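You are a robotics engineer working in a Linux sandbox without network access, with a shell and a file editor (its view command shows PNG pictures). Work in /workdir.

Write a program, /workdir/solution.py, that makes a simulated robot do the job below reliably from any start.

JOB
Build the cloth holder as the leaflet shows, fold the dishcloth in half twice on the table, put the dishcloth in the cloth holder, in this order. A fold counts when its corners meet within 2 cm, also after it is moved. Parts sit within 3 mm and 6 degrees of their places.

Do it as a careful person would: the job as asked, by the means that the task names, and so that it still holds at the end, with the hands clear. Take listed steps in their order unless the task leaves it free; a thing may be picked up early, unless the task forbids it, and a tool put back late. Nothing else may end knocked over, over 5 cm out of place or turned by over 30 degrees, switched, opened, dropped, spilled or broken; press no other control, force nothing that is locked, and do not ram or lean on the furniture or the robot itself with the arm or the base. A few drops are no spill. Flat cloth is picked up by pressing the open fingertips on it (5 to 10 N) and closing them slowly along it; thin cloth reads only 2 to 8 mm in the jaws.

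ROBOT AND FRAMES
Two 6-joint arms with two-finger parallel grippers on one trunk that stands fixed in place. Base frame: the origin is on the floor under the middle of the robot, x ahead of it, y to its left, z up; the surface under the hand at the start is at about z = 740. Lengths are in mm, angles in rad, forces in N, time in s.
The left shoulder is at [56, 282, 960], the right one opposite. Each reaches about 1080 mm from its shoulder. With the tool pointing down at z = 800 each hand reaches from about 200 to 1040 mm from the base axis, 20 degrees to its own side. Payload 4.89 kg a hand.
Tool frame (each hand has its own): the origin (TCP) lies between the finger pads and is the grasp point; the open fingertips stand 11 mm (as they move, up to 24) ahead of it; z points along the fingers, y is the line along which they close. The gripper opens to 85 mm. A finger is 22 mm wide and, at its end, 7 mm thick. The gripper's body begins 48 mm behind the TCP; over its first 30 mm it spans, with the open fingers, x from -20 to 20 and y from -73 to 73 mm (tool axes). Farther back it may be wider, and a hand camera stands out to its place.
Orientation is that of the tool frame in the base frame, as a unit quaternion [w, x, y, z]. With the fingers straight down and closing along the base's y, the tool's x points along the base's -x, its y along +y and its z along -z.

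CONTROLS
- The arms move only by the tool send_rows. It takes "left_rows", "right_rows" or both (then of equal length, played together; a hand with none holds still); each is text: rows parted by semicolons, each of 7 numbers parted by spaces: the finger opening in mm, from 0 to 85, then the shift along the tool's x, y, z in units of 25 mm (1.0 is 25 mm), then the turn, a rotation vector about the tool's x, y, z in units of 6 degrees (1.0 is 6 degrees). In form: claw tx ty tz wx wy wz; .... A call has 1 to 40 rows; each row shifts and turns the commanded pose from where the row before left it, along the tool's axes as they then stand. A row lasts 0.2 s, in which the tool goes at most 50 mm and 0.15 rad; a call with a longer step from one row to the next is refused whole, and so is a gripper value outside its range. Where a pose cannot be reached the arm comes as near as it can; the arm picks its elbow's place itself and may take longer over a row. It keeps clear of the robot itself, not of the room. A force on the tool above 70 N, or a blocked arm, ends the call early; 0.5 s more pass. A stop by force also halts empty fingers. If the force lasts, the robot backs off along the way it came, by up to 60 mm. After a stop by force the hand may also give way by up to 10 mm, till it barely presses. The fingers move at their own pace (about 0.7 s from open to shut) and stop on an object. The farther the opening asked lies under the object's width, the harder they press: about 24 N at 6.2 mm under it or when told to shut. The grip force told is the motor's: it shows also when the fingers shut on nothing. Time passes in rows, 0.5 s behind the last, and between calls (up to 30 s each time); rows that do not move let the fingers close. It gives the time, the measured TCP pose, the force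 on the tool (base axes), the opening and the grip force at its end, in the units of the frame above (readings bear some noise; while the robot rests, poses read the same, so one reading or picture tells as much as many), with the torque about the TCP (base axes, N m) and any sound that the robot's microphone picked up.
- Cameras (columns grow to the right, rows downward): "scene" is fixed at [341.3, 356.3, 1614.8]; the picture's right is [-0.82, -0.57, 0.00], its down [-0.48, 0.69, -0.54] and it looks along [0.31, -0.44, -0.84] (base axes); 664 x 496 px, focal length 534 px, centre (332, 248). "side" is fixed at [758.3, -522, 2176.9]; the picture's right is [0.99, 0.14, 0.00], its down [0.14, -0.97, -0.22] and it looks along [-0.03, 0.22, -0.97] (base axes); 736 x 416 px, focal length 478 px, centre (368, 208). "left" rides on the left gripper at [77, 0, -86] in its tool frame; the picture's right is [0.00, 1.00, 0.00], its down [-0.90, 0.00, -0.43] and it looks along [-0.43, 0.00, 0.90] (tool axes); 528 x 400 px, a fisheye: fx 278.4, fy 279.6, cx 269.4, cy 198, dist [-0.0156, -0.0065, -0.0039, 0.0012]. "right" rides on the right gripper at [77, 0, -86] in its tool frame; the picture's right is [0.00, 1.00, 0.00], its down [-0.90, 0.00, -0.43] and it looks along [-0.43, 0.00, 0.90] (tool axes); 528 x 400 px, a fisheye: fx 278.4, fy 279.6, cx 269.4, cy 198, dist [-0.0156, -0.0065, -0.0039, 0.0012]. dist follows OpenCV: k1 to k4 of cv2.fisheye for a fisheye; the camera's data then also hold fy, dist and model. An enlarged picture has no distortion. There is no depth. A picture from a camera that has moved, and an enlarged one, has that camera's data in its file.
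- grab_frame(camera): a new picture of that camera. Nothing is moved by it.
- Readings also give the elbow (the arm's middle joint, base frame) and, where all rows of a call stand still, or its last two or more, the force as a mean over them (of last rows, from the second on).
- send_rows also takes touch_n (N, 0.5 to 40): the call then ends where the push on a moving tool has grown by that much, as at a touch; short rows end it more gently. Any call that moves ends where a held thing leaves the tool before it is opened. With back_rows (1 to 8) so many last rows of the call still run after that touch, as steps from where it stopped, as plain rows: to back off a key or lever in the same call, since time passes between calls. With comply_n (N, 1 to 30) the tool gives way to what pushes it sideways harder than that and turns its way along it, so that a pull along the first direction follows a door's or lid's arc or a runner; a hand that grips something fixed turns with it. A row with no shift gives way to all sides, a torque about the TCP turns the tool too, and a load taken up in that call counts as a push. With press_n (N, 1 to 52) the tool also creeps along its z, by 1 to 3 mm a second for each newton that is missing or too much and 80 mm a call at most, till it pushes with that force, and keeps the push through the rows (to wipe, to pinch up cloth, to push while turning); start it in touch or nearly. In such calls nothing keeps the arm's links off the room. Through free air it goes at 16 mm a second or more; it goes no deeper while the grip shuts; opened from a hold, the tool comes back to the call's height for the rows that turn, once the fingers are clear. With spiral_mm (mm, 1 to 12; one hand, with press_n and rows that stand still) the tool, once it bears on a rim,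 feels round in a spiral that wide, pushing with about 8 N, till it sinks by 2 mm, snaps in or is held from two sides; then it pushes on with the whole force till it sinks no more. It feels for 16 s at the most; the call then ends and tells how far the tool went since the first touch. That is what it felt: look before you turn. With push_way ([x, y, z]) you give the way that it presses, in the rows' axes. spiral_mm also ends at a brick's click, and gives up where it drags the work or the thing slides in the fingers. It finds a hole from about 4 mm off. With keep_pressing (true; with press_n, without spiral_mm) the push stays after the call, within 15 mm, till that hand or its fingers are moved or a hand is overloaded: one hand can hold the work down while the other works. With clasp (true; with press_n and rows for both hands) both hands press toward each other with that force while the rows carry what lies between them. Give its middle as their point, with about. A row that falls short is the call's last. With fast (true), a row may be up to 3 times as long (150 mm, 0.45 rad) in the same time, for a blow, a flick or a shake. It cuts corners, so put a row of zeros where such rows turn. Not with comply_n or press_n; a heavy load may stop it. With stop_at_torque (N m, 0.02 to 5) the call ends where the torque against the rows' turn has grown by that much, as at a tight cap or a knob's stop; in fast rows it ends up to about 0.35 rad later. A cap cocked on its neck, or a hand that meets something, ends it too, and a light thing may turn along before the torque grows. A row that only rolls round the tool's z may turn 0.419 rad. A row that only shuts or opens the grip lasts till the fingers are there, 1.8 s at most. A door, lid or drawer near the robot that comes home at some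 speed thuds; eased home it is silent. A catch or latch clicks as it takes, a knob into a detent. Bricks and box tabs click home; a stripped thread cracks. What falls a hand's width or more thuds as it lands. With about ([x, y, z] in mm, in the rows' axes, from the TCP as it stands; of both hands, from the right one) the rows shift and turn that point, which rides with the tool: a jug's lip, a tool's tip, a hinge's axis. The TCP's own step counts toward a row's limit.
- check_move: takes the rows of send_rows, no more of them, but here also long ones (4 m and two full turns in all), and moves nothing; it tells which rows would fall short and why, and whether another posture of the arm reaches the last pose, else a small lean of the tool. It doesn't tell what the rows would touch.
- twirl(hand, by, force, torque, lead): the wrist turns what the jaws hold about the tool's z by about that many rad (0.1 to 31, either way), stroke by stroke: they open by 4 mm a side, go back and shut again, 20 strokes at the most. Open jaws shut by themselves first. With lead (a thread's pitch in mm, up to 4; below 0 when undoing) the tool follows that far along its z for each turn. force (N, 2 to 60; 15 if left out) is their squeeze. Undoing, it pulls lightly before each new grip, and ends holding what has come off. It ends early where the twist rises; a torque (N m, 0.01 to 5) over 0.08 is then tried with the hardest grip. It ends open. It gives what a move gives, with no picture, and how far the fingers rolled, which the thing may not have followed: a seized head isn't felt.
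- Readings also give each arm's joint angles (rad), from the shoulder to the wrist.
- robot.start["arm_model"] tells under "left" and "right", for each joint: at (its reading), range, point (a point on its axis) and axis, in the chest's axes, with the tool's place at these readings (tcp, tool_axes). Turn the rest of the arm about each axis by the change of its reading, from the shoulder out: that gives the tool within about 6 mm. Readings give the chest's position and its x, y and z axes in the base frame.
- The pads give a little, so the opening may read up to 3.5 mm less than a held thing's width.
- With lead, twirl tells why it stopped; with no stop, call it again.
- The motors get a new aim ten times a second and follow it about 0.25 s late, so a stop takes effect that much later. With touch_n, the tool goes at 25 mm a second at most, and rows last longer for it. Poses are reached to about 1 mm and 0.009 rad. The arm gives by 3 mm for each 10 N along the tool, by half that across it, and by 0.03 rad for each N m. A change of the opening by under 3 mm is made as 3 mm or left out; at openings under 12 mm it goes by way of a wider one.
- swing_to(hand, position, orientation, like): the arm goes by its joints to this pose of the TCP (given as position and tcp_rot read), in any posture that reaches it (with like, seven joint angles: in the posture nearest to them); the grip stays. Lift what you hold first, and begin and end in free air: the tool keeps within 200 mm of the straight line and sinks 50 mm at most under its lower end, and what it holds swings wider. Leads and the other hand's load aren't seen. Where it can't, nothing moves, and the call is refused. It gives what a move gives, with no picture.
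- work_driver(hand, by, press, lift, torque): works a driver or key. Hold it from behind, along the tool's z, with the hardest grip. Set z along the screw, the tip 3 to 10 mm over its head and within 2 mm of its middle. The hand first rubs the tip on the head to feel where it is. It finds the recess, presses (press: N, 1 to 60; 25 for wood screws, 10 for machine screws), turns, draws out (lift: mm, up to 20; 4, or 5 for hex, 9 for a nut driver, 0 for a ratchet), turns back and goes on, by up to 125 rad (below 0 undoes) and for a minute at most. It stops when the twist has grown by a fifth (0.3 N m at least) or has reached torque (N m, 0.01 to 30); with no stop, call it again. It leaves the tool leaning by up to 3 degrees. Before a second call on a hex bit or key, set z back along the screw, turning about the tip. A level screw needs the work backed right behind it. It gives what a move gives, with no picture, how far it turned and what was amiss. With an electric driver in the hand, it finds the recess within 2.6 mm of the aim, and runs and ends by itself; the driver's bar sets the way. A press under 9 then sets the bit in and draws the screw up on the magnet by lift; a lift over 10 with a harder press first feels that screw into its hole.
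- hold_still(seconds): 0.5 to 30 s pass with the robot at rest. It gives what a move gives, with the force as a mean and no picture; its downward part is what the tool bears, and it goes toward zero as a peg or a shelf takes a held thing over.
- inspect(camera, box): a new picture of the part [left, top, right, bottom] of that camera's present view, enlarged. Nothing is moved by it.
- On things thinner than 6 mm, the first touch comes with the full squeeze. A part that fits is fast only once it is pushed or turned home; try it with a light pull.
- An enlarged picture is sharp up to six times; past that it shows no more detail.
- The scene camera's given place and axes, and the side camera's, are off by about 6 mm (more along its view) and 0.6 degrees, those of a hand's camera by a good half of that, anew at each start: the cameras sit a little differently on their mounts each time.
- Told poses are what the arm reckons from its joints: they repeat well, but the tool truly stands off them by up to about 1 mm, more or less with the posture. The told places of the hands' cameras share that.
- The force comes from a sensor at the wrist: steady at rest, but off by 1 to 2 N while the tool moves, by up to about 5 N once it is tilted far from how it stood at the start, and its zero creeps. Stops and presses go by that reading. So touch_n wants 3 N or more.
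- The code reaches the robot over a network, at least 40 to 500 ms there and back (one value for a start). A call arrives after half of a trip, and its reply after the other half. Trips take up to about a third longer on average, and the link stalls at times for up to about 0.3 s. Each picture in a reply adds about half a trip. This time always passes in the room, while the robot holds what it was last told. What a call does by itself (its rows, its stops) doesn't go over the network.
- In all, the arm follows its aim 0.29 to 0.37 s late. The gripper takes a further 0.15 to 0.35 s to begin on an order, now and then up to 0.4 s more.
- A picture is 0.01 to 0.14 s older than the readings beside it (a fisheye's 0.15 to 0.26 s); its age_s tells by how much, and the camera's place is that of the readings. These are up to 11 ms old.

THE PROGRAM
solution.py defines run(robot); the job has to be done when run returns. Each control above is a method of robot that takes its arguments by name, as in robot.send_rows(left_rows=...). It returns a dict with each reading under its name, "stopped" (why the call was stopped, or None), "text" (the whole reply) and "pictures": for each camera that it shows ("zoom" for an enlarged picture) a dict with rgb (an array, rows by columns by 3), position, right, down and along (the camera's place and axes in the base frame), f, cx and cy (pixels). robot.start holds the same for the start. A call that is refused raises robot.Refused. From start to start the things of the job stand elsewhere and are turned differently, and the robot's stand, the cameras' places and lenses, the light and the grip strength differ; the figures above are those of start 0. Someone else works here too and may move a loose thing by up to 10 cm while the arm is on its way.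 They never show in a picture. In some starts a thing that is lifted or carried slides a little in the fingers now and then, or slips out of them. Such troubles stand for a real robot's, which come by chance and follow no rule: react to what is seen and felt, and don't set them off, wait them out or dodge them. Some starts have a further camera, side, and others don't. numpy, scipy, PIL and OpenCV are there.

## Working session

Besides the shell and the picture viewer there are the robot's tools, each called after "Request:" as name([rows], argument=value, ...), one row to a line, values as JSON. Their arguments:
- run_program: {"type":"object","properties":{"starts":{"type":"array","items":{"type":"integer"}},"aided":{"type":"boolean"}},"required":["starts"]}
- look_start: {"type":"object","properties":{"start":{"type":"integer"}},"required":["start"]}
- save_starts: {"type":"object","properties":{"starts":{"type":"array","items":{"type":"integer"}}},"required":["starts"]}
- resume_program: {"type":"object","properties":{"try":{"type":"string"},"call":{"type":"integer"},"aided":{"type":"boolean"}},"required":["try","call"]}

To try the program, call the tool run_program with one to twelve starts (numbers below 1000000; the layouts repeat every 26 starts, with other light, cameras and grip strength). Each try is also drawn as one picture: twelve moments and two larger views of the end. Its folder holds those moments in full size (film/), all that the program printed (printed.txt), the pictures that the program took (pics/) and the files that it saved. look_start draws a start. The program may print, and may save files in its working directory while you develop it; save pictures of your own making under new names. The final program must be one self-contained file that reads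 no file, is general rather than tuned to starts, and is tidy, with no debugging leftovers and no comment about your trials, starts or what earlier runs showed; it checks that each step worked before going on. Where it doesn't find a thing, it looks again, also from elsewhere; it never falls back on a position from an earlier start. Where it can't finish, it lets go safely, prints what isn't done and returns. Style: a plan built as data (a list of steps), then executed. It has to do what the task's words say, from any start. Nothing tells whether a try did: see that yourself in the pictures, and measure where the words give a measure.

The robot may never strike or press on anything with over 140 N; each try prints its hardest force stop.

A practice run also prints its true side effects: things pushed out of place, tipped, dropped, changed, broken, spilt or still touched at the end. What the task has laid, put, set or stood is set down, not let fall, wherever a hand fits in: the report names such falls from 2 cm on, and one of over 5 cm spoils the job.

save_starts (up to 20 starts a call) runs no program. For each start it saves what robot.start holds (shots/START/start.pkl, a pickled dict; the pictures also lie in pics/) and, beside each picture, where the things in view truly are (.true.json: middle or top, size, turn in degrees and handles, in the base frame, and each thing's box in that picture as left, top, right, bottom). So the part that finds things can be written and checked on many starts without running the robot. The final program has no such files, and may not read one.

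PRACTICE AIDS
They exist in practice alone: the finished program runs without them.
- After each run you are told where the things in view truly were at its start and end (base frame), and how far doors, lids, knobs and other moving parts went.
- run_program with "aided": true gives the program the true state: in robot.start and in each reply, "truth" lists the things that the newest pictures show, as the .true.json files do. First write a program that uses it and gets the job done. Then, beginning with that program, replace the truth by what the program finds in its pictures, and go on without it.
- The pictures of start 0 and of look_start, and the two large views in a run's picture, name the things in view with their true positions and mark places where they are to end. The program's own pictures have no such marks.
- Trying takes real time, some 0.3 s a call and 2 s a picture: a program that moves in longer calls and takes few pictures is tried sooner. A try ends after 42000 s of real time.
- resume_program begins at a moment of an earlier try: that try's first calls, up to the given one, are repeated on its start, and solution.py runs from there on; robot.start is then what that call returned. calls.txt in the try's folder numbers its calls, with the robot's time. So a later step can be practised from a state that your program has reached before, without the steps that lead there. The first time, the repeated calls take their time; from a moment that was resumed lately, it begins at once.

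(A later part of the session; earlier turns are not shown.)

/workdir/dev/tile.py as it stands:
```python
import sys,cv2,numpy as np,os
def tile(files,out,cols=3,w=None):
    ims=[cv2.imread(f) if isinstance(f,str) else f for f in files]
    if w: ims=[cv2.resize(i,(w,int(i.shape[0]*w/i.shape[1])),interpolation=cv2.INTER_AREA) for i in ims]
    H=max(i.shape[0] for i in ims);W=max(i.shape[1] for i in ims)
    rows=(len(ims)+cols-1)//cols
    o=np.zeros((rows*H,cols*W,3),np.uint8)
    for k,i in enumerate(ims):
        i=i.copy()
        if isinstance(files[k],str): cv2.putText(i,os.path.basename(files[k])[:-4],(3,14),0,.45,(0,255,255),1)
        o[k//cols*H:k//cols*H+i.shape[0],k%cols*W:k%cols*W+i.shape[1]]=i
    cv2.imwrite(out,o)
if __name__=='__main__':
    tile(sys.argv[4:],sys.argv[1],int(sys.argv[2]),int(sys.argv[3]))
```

View /workdir/view/a.png

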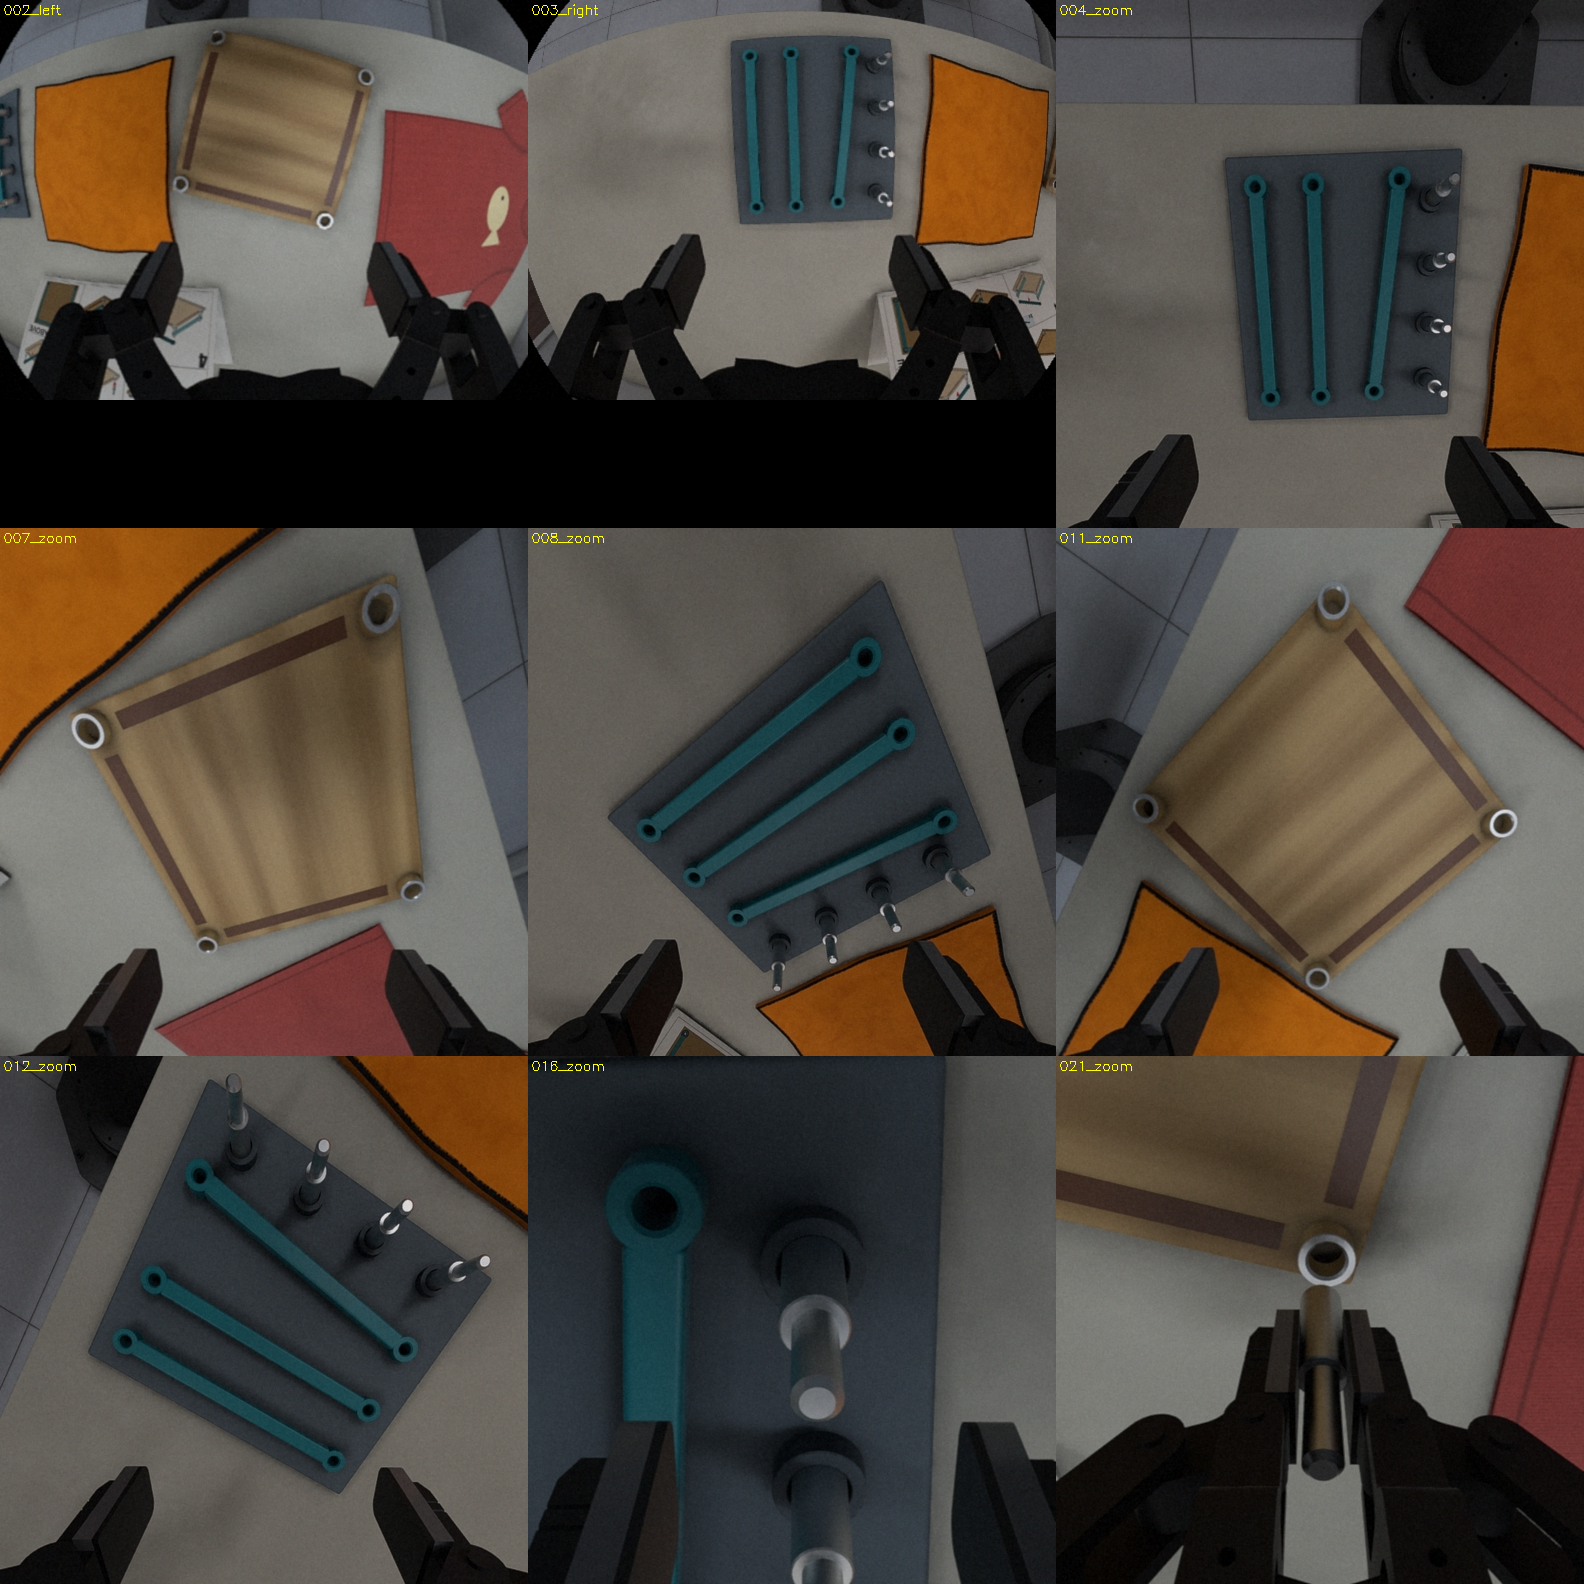

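View /workdir/view/b.png

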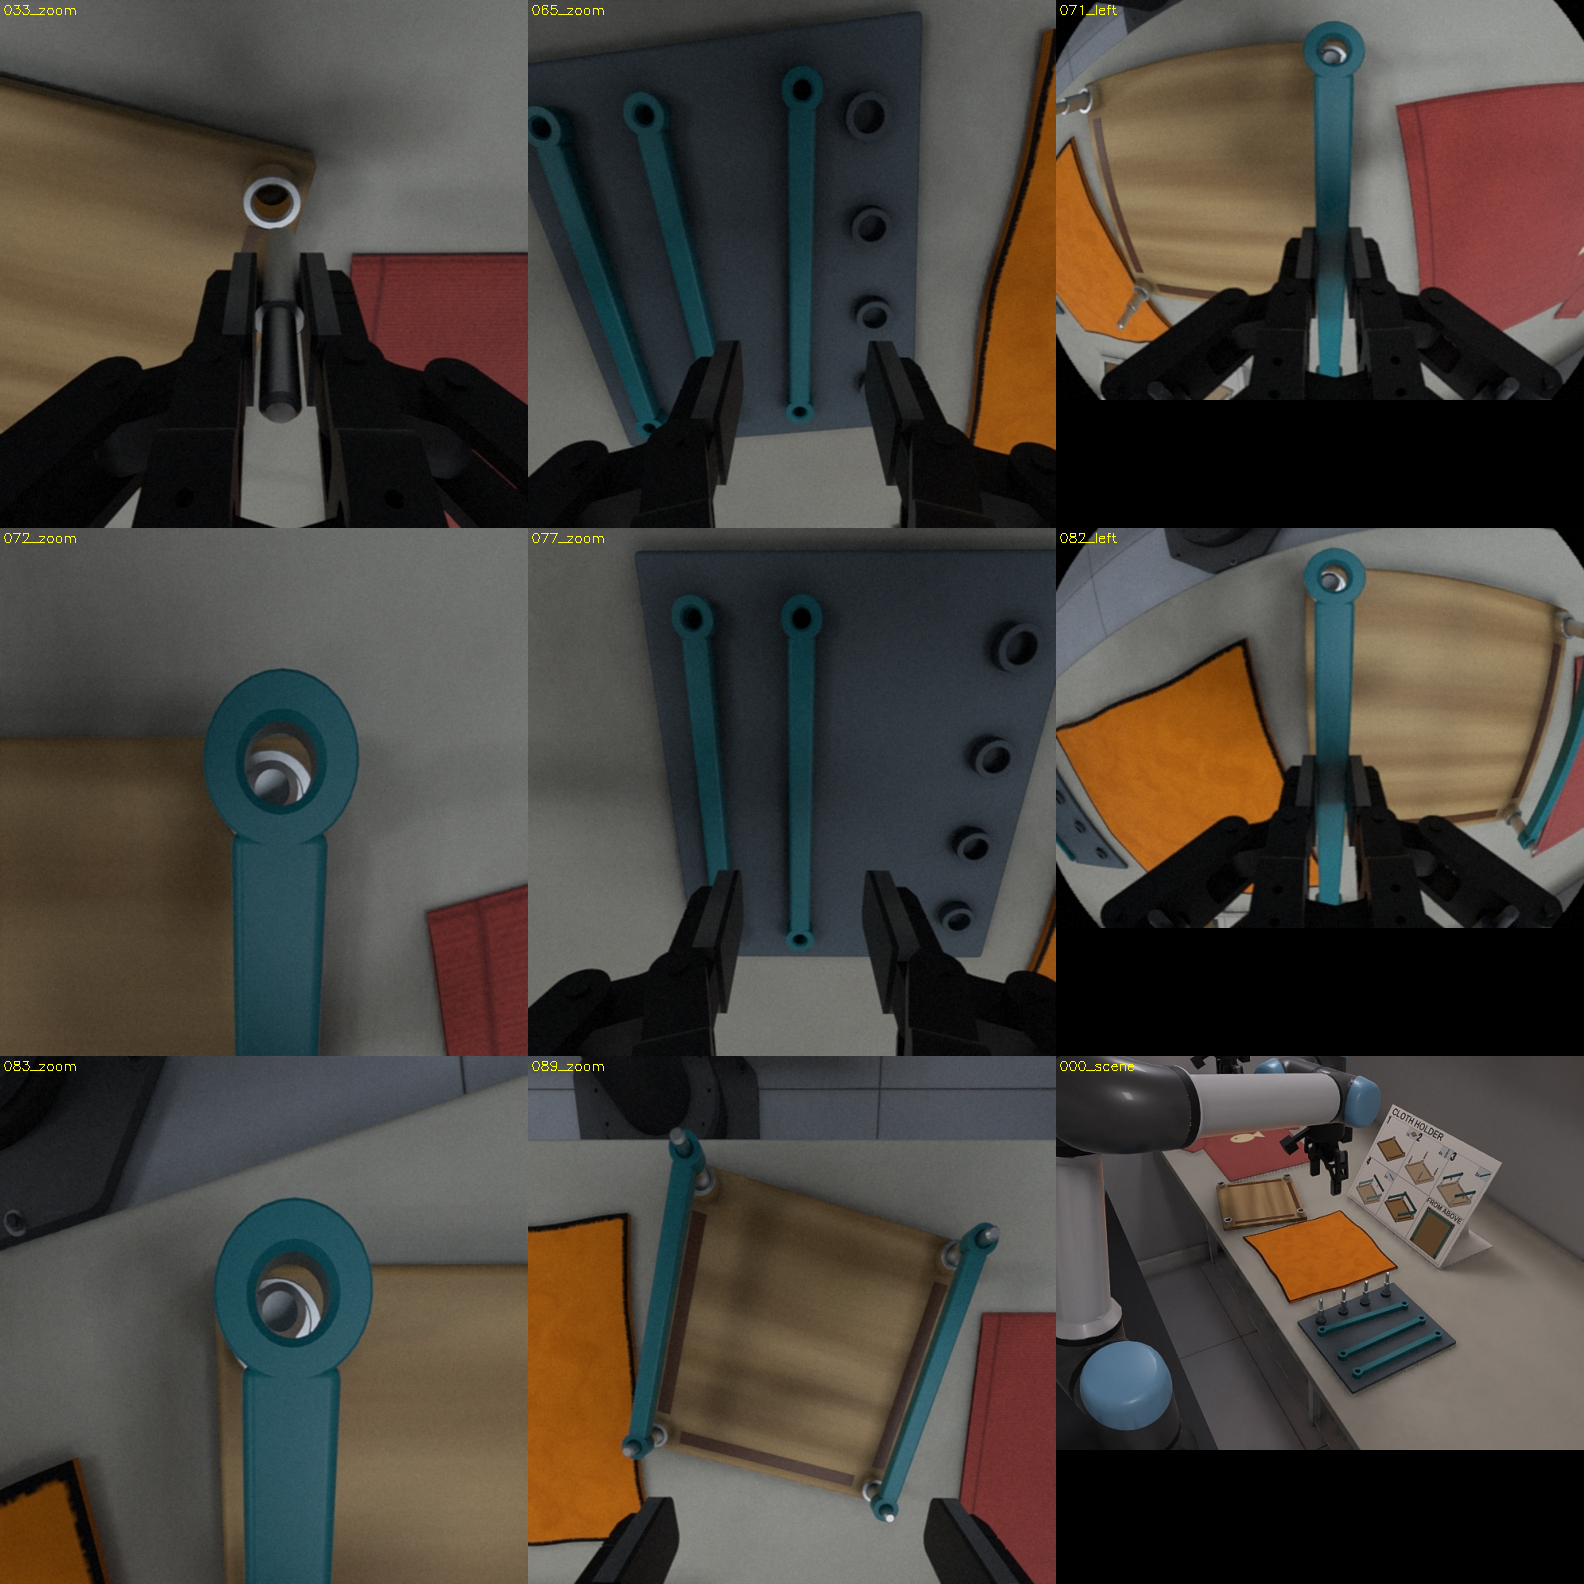

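```bash
cd /workdir && tail -5 runs/015_start16/printed.txt | cut -c1-900; cat dev/e3.py dev/e4.py dev/e7.py dev/e10.py; python3 -c "
import pickle
L=pickle.load(open('runs/016_start3/log.pkl','rb'))
for t in L[-1][4]: print(t)
"
```

```text
 cloth {'centre': [627.0, 188.0, 771.0], 'top_z': 805.0, 'own_corners': [[556.0, 135.0, 796.0], [563.0, 141.0, 758.0], [548.0, 154.0, 766.0], [550.0, 129.0, 766.0]], 'lies_open': 0.24}
 t 107.3 left [585.5, 177.6, 800.6] F [-1.2, 0.4, 1.0] w 50.3 0.1 []
 cloth {'centre': [625.0, 188.0, 768.0], 'top_z': 792.0, 'own_corners': [[547.0, 135.0, 775.0], [556.0, 132.0, 757.0], [534.0, 144.0, 757.0], [546.0, 118.0, 762.0]], 'lies_open': 0.27}
 t 110.3 left [536.8, 188.7, 832.3] F [-1.4, 0.1, 0.7] w 50.3 0.0 []
149.94666862487793
def run(robot):
    x=X(robot); t0=time.time()
    C=x.cloth()
    key=round(C[0][0]),round(C[0][1])
    inset,op,lean={(501,27):(28,36,0.6),(451,28):(42,50,0.6)}[key]
    H=['left','right']
    far={'left':C[3],'right':C[2]}; sg={'left':-1,'right':1}
    P={h:np.array([far[h][0]-inset+op/2,far[h][1]+sg[h]*22,740]) for h in H}
    R=down(np.pi/2)
    x.multi({h:[(P[h]+[0,0,160],R),(P[h]+[0,0,40],R)] for h in H},claw=op)
    for h in H:
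        x.by(h,[0,0,-30],step=3,touch_n=4); x.show(h,'touch')
    x.grip(H,[op]*3+list(np.linspace(op,0,8)[1:])+[0],press_n=7); x.show('left');x.show('right','pinch'); C=x.cloth()
    for h in H: robot.inspect(camera=h,box=[170,170,370,320])
    near={'left':C[0],'right':C[1]}
    S={h:x.pose(h)[0] for h in H}
    def arc(h,t):
        a=S[h]-[0,0,24]; b=np.array([near[h][0]+inset,near[h][1]+sg[h]*22,762])
        tip=a+(b-a)*(1-np.cos(np.pi*t))/2+[0,0,85*np.sin(np.pi*t)]
        Q=down(np.pi/2,lean*t,0)
        return tip-Q[:,2]*24,Q
    mid=C.mean(0)
    for T in (np.linspace(0,.5,6)[1:],np.linspace(.5,1,6)[1:]):
        x.multi({h:[arc(h,t) for t in T] for h in H},step=15); x.show('left');x.show('right');x.cloth()
        x.zoom('scene',mid,260)
    for h in H: robot.inspect(camera=h,box=[120,130,420,350])
    x.grip(H,[15,30,30]); x.cloth()
    for h in H: robot.inspect(camera=h,box=[120,130,420,350])
    x.multi({h:[(x.pose(h)[0]+[-50,0,10],None),(x.pose(h)[0]+[-60,0,100],None)] for h in H},step=10); x.cloth()
    x.zoom('scene',mid,260)
    robot.grab_frame(camera='right')
    print(time.time()-t0)
def run(robot):
    x=X(robot); t0=time.time()
    C=x.cloth()
    inset,op,lean=(40,50,0.6) if C[0][0]>500 else (32,40,0.6)
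    x.go('left',[550,400,1000],down(0))
    h='right'
    a=np.array([C[0][0]+70,min(C[0][1],C[3][1])-inset+op/2,740])
    R=down(0)
    x.multi({h:[(a+[0,0,160],R),(a+[0,0,50],R)]},claw=op)
    robot.grab_frame(camera=h)
    x.by(h,[0,0,-35],step=3,touch_n=4); x.show(h,'touch')
    x.grip(h,[op]*3+list(np.linspace(op,0,8)[1:])+[0,0],press_n=8); x.show(h,'pinch'); C=x.cloth()
    robot.inspect(camera=h,box=[170,170,370,320])
    S=x.pose(h)[0]
    def arc(t):
        a=S-[0,0,24]; b=np.array([C[1][0]+70,(C[1][1]+C[2][1])/2+inset+8,772])
        tip=a+(b-a)*(1-np.cos(np.pi*t))/2+[0,0,85*np.sin(np.pi*t)]
        Q=down(0,lean*t,np.pi/2)
        return tip-Q[:,2]*24,Q
    mid=C.mean(0)+[70,0,0]
    for T in (np.linspace(0,.5,6)[1:],np.linspace(.5,1,6)[1:]):
        x.multi({h:[arc(t) for t in T]},step=15); x.show('right');x.cloth()
        x.zoom('scene',mid,230)
    robot.inspect(camera=h,box=[120,130,420,350])
    x.grip(h,[20,35,35]); x.cloth()
    robot.inspect(camera=h,box=[120,130,420,350])
    x.multi({h:[(x.pose(h)[0]+[0,-55,15],None),(x.pose(h)[0]+[0,-60,100],None)]},step=10); x.cloth()
    x.go(h,[mid[0]+40,mid[1]-70,880],down(0),claw=85); x.cloth()
    x.zoom('scene',mid,230)
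    robot.grab_frame(camera='right')
    print(time.time()-t0)
def run(robot):
    x=X(robot); t0=time.time()
    C=x.cloth()
    x.multi({'right':[([560,-560,1000],down(0))]})
    h='left'; edge=455
    a=np.array([590,-190,740])
    R=down(0)
    x.multi({h:[(a+[0,0,160],R),(a+[0,0,50],R)]},claw=70)
    x.by(h,[0,0,-40],step=3,touch_n=4); x.show(h,'touch')
    x.grip(h,[70]*3,press_n=4); x.show(h,'press')
    x.by(h,[edge-35-515,60,0],step=8,press_n=4); x.show(h,'drag'); x.cloth()
    x.by(h,[0,0,100],step=20); C=x.cloth()
    robot.grab_frame(camera=h)
    R=down(-np.pi/2,np.pi/4,0)
    tip=np.array([edge+2,C[:,1].mean()+62,752.])
    P=tip-R[:,2]*24
    x.multi({h:[(P+[-60,0,100],R),(P+[-60,0,0],R)]},claw=70); x.show(h); print(x.s['left_joint angles'])
    robot.grab_frame(camera=h)
    x.go(h,P,step=10); x.show(h); x.cloth()
    robot.grab_frame(camera=h)
    x.grip(h,[55,40,25,10,0,0]); x.show(h,'clamp'); x.cloth()
    robot.grab_frame(camera=h)
    x.by(h,[20,0,70],step=15); x.cloth()
    x.by(h,[70,0,160],step=25); x.cloth(); x.show(h)
    x.zoom('scene',x.pose(h)[0]-[0,0,90],200)
    b=x.true('cloth holder')[0]; yaw=np.radians(b['yaw']+90); c=np.array(b['centre']); Q=rz(yaw)
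    R=Q@R
    def at(u,z): return c+Q@[u,0,z]-R[:,2]*24,R
    x.go(h,*at(40,220),step=30); x.cloth(); x.show(h)
    robot.grab_frame(camera=h)
    x.go(h,*at(40,135),step=20); x.cloth(); 
    x.zoom('scene',c+[0,0,50],220)
    for T in (np.linspace(0,.5,6)[1:],np.linspace(.5,1,6)[1:]):
        x.multi({h:[at(40-95*np.sin(t*np.pi/2),12+113*np.cos(t*np.pi/2)) for t in T]},step=20); x.cloth(); x.show(h)
        robot.grab_frame(camera=h)
    x.multi({h:[(x.pose(h)[0]+[0,0,6],None)]},claw=30); x.grip(h,[30]); x.cloth(); x.show(h)
    robot.grab_frame(camera=h)
    x.by(h,Q@[-55,0,0],step=8); x.cloth(); x.show(h)
    x.by(h,Q@[-15,0,100],step=25); x.cloth()
    x.go(h,c+[20,0,170],down(0),claw=85); x.cloth()
    x.zoom('scene',c+[0,0,50],220)
    robot.grab_frame(camera=h)
    print(time.time()-t0)
def run(robot):
    x=X(robot); t0=time.time()
    C=x.cloth()
    h='left'; edge=455
    R=down(-np.pi/2,np.radians(45),0)
    tip=np.array([edge+1,C[:,1].mean()+52,750.])
    P=tip-R[:,2]*24
    x.multi({h:[(P+[-40,0,100],R),(P+[-40,0,10],R),(P,R)]},claw=70,step=25); x.show(h); print(x.s['left_joint angles'])
    x.grip(h,[35,0]); x.show(h,'clamp'); x.cloth()
    b=x.true('cloth holder')[0]; yaw=np.radians(b['yaw']+90); c=np.array(b['centre']); Q=rz(yaw)
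    def at(u,z,lean,v=-20):
        R=Q@down(-np.pi/2,np.radians(lean),0); return c+Q@[u,v,z]-R[:,2]*24,R
    R2=down(-np.pi/2,np.radians(80),0)
    x.multi({h:[(P+[20,0,70],None),(P+[90,0,200],None),at(100,190,45)]},step=25); x.show(h); x.cloth(); print(x.s['left_joint angles'])
    x.go('right',c+Q@[0,-190,110],Q@down(np.pi/2,np.radians(55),np.pi/2),claw=85); x.show('right')
    def look(): robot.inspect(camera='right',box=[120,20,420,320])
    x.go(h,*at(80,115,45),step=20); look(); x.cloth()
    x.go(h,*at(40,100,45),step=15); look(); x.cloth()
    x.go(h,*at(-15,65,45),step=15); look(); x.cloth()
    x.go(h,*at(-55,28,45),step=15); look(); x.cloth()
    x.go(h,*at(-58,15,45),step=10); look(); x.cloth(); x.show(h)
    p,R=x.pose(h); up=R[:,1]*np.sign(R[2,1])
    x.send({h:[(p+up*(w-10)/2,R,w) for w in (20,30,40,50,50)]}); x.cloth(); x.show(h)
    look()
    x.by(h,Q@[-50,0,32],step=6); x.cloth(); x.show(h)
    look()
    print(time.time()-t0)
{'name': 'cloth holder', 'centre': [562.0, 318.0, 754.0], 'size': [240.0, 240.0, 28.0], 'yaw': -105.0, 'tilt': 0, 'foot_top_z': [740.0, 768.0]}
{'name': 'corner post', 'centre': [690.0, 392.0, 788.0], 'size': [14.0, 14.0, 68.0], 'yaw': -88.0, 'tilt': 0, 'foot_top_z': [754.0, 822.0]}
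{'name': 'corner post', 'centre': [489.0, 445.0, 788.0], 'size': [14.0, 14.0, 68.0], 'yaw': -88.0, 'tilt': 0, 'foot_top_z': [754.0, 822.0]}
{'name': 'corner post', 'centre': [636.0, 191.0, 788.0], 'size': [14.0, 14.0, 68.0], 'yaw': -87.0, 'tilt': 0, 'foot_top_z': [754.0, 822.0]}
{'name': 'corner post', 'centre': [435.0, 244.0, 788.0], 'size': [14.0, 14.0, 68.0], 'yaw': -87.0, 'tilt': 0, 'foot_top_z': [754.0, 822.0]}
{'name': 'holder rail', 'centre': [578.0, -384.0, 757.0], 'size': [21.0, 228.0, 14.0], 'yaw': -88.0, 'tilt': 0, 'foot_top_z': [750.0, 764.0]}
{'name': 'holder rail', 'centre': [536.0, 218.0, 801.0], 'size': [21.0, 228.0, 14.0], 'yaw': -105.0, 'tilt': 0, 'foot_top_z': [794.0, 808.0]}
{'name': 'holder rail', 'centre': [589.0, 419.0, 801.0], 'size': [21.0, 228.0, 14.0], 'yaw': 75.0, 'tilt': 0, 'foot_top_z': [794.0, 808.0]}
{'name': 'dishcloth', 'centre': [606.0, 19.0, 743.0], 'corners': [[451.0, 177.0, 743.0], [448.0, -125.0, 745.0], [752.0, -133.0, 743.0], [754.0, 169.0, 743.0]], 'top_z': 746.0, 'own_corners': [[451.0, 177.0, 743.0], [448.0, -125.0, 745.0], [752.0, -133.0, 743.0], [754.0, 169.0, 743.0]], 'lies_open': 1.0}
{'name': 'table', 'top': [795.0, 10.0, 740.0], 'size': [2100.0, 780.0], 'yaw': 90.0}
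{'name': 'cloth holder', 'top': [562.0, 318.0, 754.0], 'size': [188.0, 220.0], 'yaw': -105.0}
{'name': 'rail board', 'centre': [575.0, -299.0, 750.0], 'size': [230.0, 270.0, 20.0], 'yaw': -88.0, 'tilt': 0, 'foot_top_z': [740.0, 760.0]}
{'name': 'cloth holder leaflet', 'centre': [923.0, 28.0, 873.0], 'size': [420.0, 193.0, 265.0], 'yaw': -87.0, 'tilt': 0, 'foot_top_z': [740.0, 1005.0]}
```

```bash
cd /workdir && python3 - <<'E'
import sys; sys.path.insert(0,'dev')
from tile import tile
import glob
fs=[]
for s in range(26):
    fs+= [glob.glob(f'shots/{s}/pics/*left.png')[0], glob.glob(f'shots/{s}/pics/*right.png')[0]]
import cv2
tile([cv2.imread(f) for f in fs],'view/a.png',8,240)
import pickle,numpy as np
for s in range(0,26,2):
    d=pickle.load(open(f'shots/{s}/start.pkl','rb'))
    for h in('left','right'):
        c=d['pictures'][h]; print(s,h,d[h+'_position'],c['rgb'].shape,c['f'],c.get('fy'),c['cx'],c['cy'],c.get('model'),np.round(c['position']-d[h+'_position'],1),c['along'])
E
```

```text
0 left [662.0, 268.9, 1005.8] (400, 528, 3) 278.4 279.6 269.4 198.0 fisheye [-76.6  -1.1  85.8] [ 4.314e-01  8.000e-04 -9.022e-01]
0 right [684.1, -327.4, 1017.8] (400, 528, 3) 278.4 279.6 269.4 198.0 fisheye [-75.9  -0.3  85.8] [ 4.310e-01  1.000e-04 -9.023e-01]
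2 left [523.4, 200.3, 1071.5] (400, 528, 3) 278.4 279.6 269.4 198.0 fisheye [-76.8  -0.8  86.1] [ 4.288e-01  2.000e-04 -9.034e-01]
2 right [685.9, -288.6, 1013.1] (400, 528, 3) 278.4 279.6 269.4 198.0 fisheye [-75.2   0.   84.1] [ 4.303e-01 -1.000e-04 -9.026e-01]
4 left [715.0, 364.4, 982.6] (400, 528, 3) 278.4 279.6 269.4 198.0 fisheye [-76.8  -0.8  86.2] [ 0.4309  0.0018 -0.9025]
4 right [649.1, -243.6, 1023.5] (400, 528, 3) 278.4 279.6 269.4 198.0 fisheye [-75.8   0.1  85.7] [ 0.4304  0.0019 -0.9027]
6 left [585.8, 197.5, 1087.8] (400, 528, 3) 278.4 279.6 269.4 198.0 fisheye [-76.6  -0.7  85.9] [ 4.291e-01 -6.000e-04 -9.032e-01]
6 right [535.4, -288.4, 1059.6] (400, 528, 3) 278.4 279.6 269.4 198.0 fisheye [-74.    0.   81.7] [ 0.4307 -0.     -0.9025]
8 left [667.3, 304.1, 1079.7] (400, 528, 3) 278.4 279.6 269.4 198.0 fisheye [-77.1  -0.8  86.1] [ 0.4313 -0.0023 -0.9023]
8 right [600.6, -244.2, 1043.3] (400, 528, 3) 278.4 279.6 269.4 198.0 fisheye [-75.9  -0.2  85.6] [ 0.4301 -0.0014 -0.9027]
10 left [668.1, 207.6, 985.1] (400, 528, 3) 278.4 279.6 269.4 198.0 fisheye [-76.9  -1.   85.9] [ 4.302e-01 -4.000e-04 -9.028e-01]
10 right [572.1, -276.8, 1051.8] (400, 528, 3) 278.4 279.6 269.4 198.0 fisheye [-76.   -0.2  85.7] [ 4.303e-01 -4.000e-04 -9.027e-01]
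12 left [590.2, 206.0, 986.4] (400, 528, 3) 278.4 279.6 269.4 198.0 fisheye [-76.5  -1.   86.1] [ 4.304e-01 -3.000e-04 -9.027e-01]
12 right [576.3, -359.8, 1085.3] (400, 528, 3) 278.4 279.6 269.4 198.0 fisheye [-76.2  -0.2  86.1] [ 4.304e-01 -1.000e-04 -9.026e-01]
14 left [553.0, 91.9, 1056.7] (400, 528, 3) 278.4 279.6 269.4 198.0 fisheye [-76.7  -0.9  85.9] [ 0.4304  0.0021 -0.9027]
14 right [681.8, -373.6, 1041.4] (400, 528, 3) 278.4 279.6 269.4 198.0 fisheye [-75.9   0.1  86.2] [ 0.4307 -0.     -0.9025]
16 left [534.4, 169.2, 1031.1] (400, 528, 3) 278.4 279.6 269.4 198.0 fisheye [-76.6  -0.7  85.8] [ 0.4305  0.0013 -0.9026]
16 right [555.6, -308.6, 1033.7] (400, 528, 3) 278.4 279.6 269.4 198.0 fisheye [-75.6  -0.1  85.7] [ 4.300e-01  2.000e-04 -9.029e-01]
18 left [565.5, 191.8, 1063.0] (400, 528, 3) 278.4 279.6 269.4 198.0 fisheye [-76.5  -0.8  86.1] [ 4.296e-01 -9.000e-04 -9.030e-01]
18 right [676.8, -335.3, 1077.5] (400, 528, 3) 278.4 279.6 269.4 198.0 fisheye [-75.8  -0.3  85.9] [ 0.4293  0.0016 -0.9031]
20 left [654.5, 420.9, 978.6] (400, 528, 3) 278.4 279.6 269.4 198.0 fisheye [-76.9  -0.8  86. ] [ 4.302e-01 -9.000e-04 -9.028e-01]
20 right [618.6, -112.5, 1040.5] (400, 528, 3) 278.4 279.6 269.4 198.0 fisheye [-76.2  -0.1  85.7] [ 4.307e-01  2.000e-04 -9.025e-01]
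22 left [672.9, 294.8, 1004.1] (400, 528, 3) 278.4 279.6 269.4 198.0 fisheye [-76.6  -0.9  85.9] [ 0.4319  0.0012 -0.902 ]
22 right [569.1, -184.4, 997.3] (400, 528, 3) 278.4 279.6 269.4 198.0 fisheye [-75.9  -0.3  86.2] [ 0.4315  0.0011 -0.9021]
24 left [690.1, 226.9, 982.8] (400, 528, 3) 278.4 279.6 269.4 198.0 fisheye [-76.4  -1.   85.8] [ 4.287e-01  1.000e-04 -9.035e-01]
24 right [671.4, -394.5, 1038.5] (400, 528, 3) 278.4 279.6 269.4 198.0 fisheye [-75.9  -0.1  85.7] [ 4.298e-01  5.000e-04 -9.029e-01]
```

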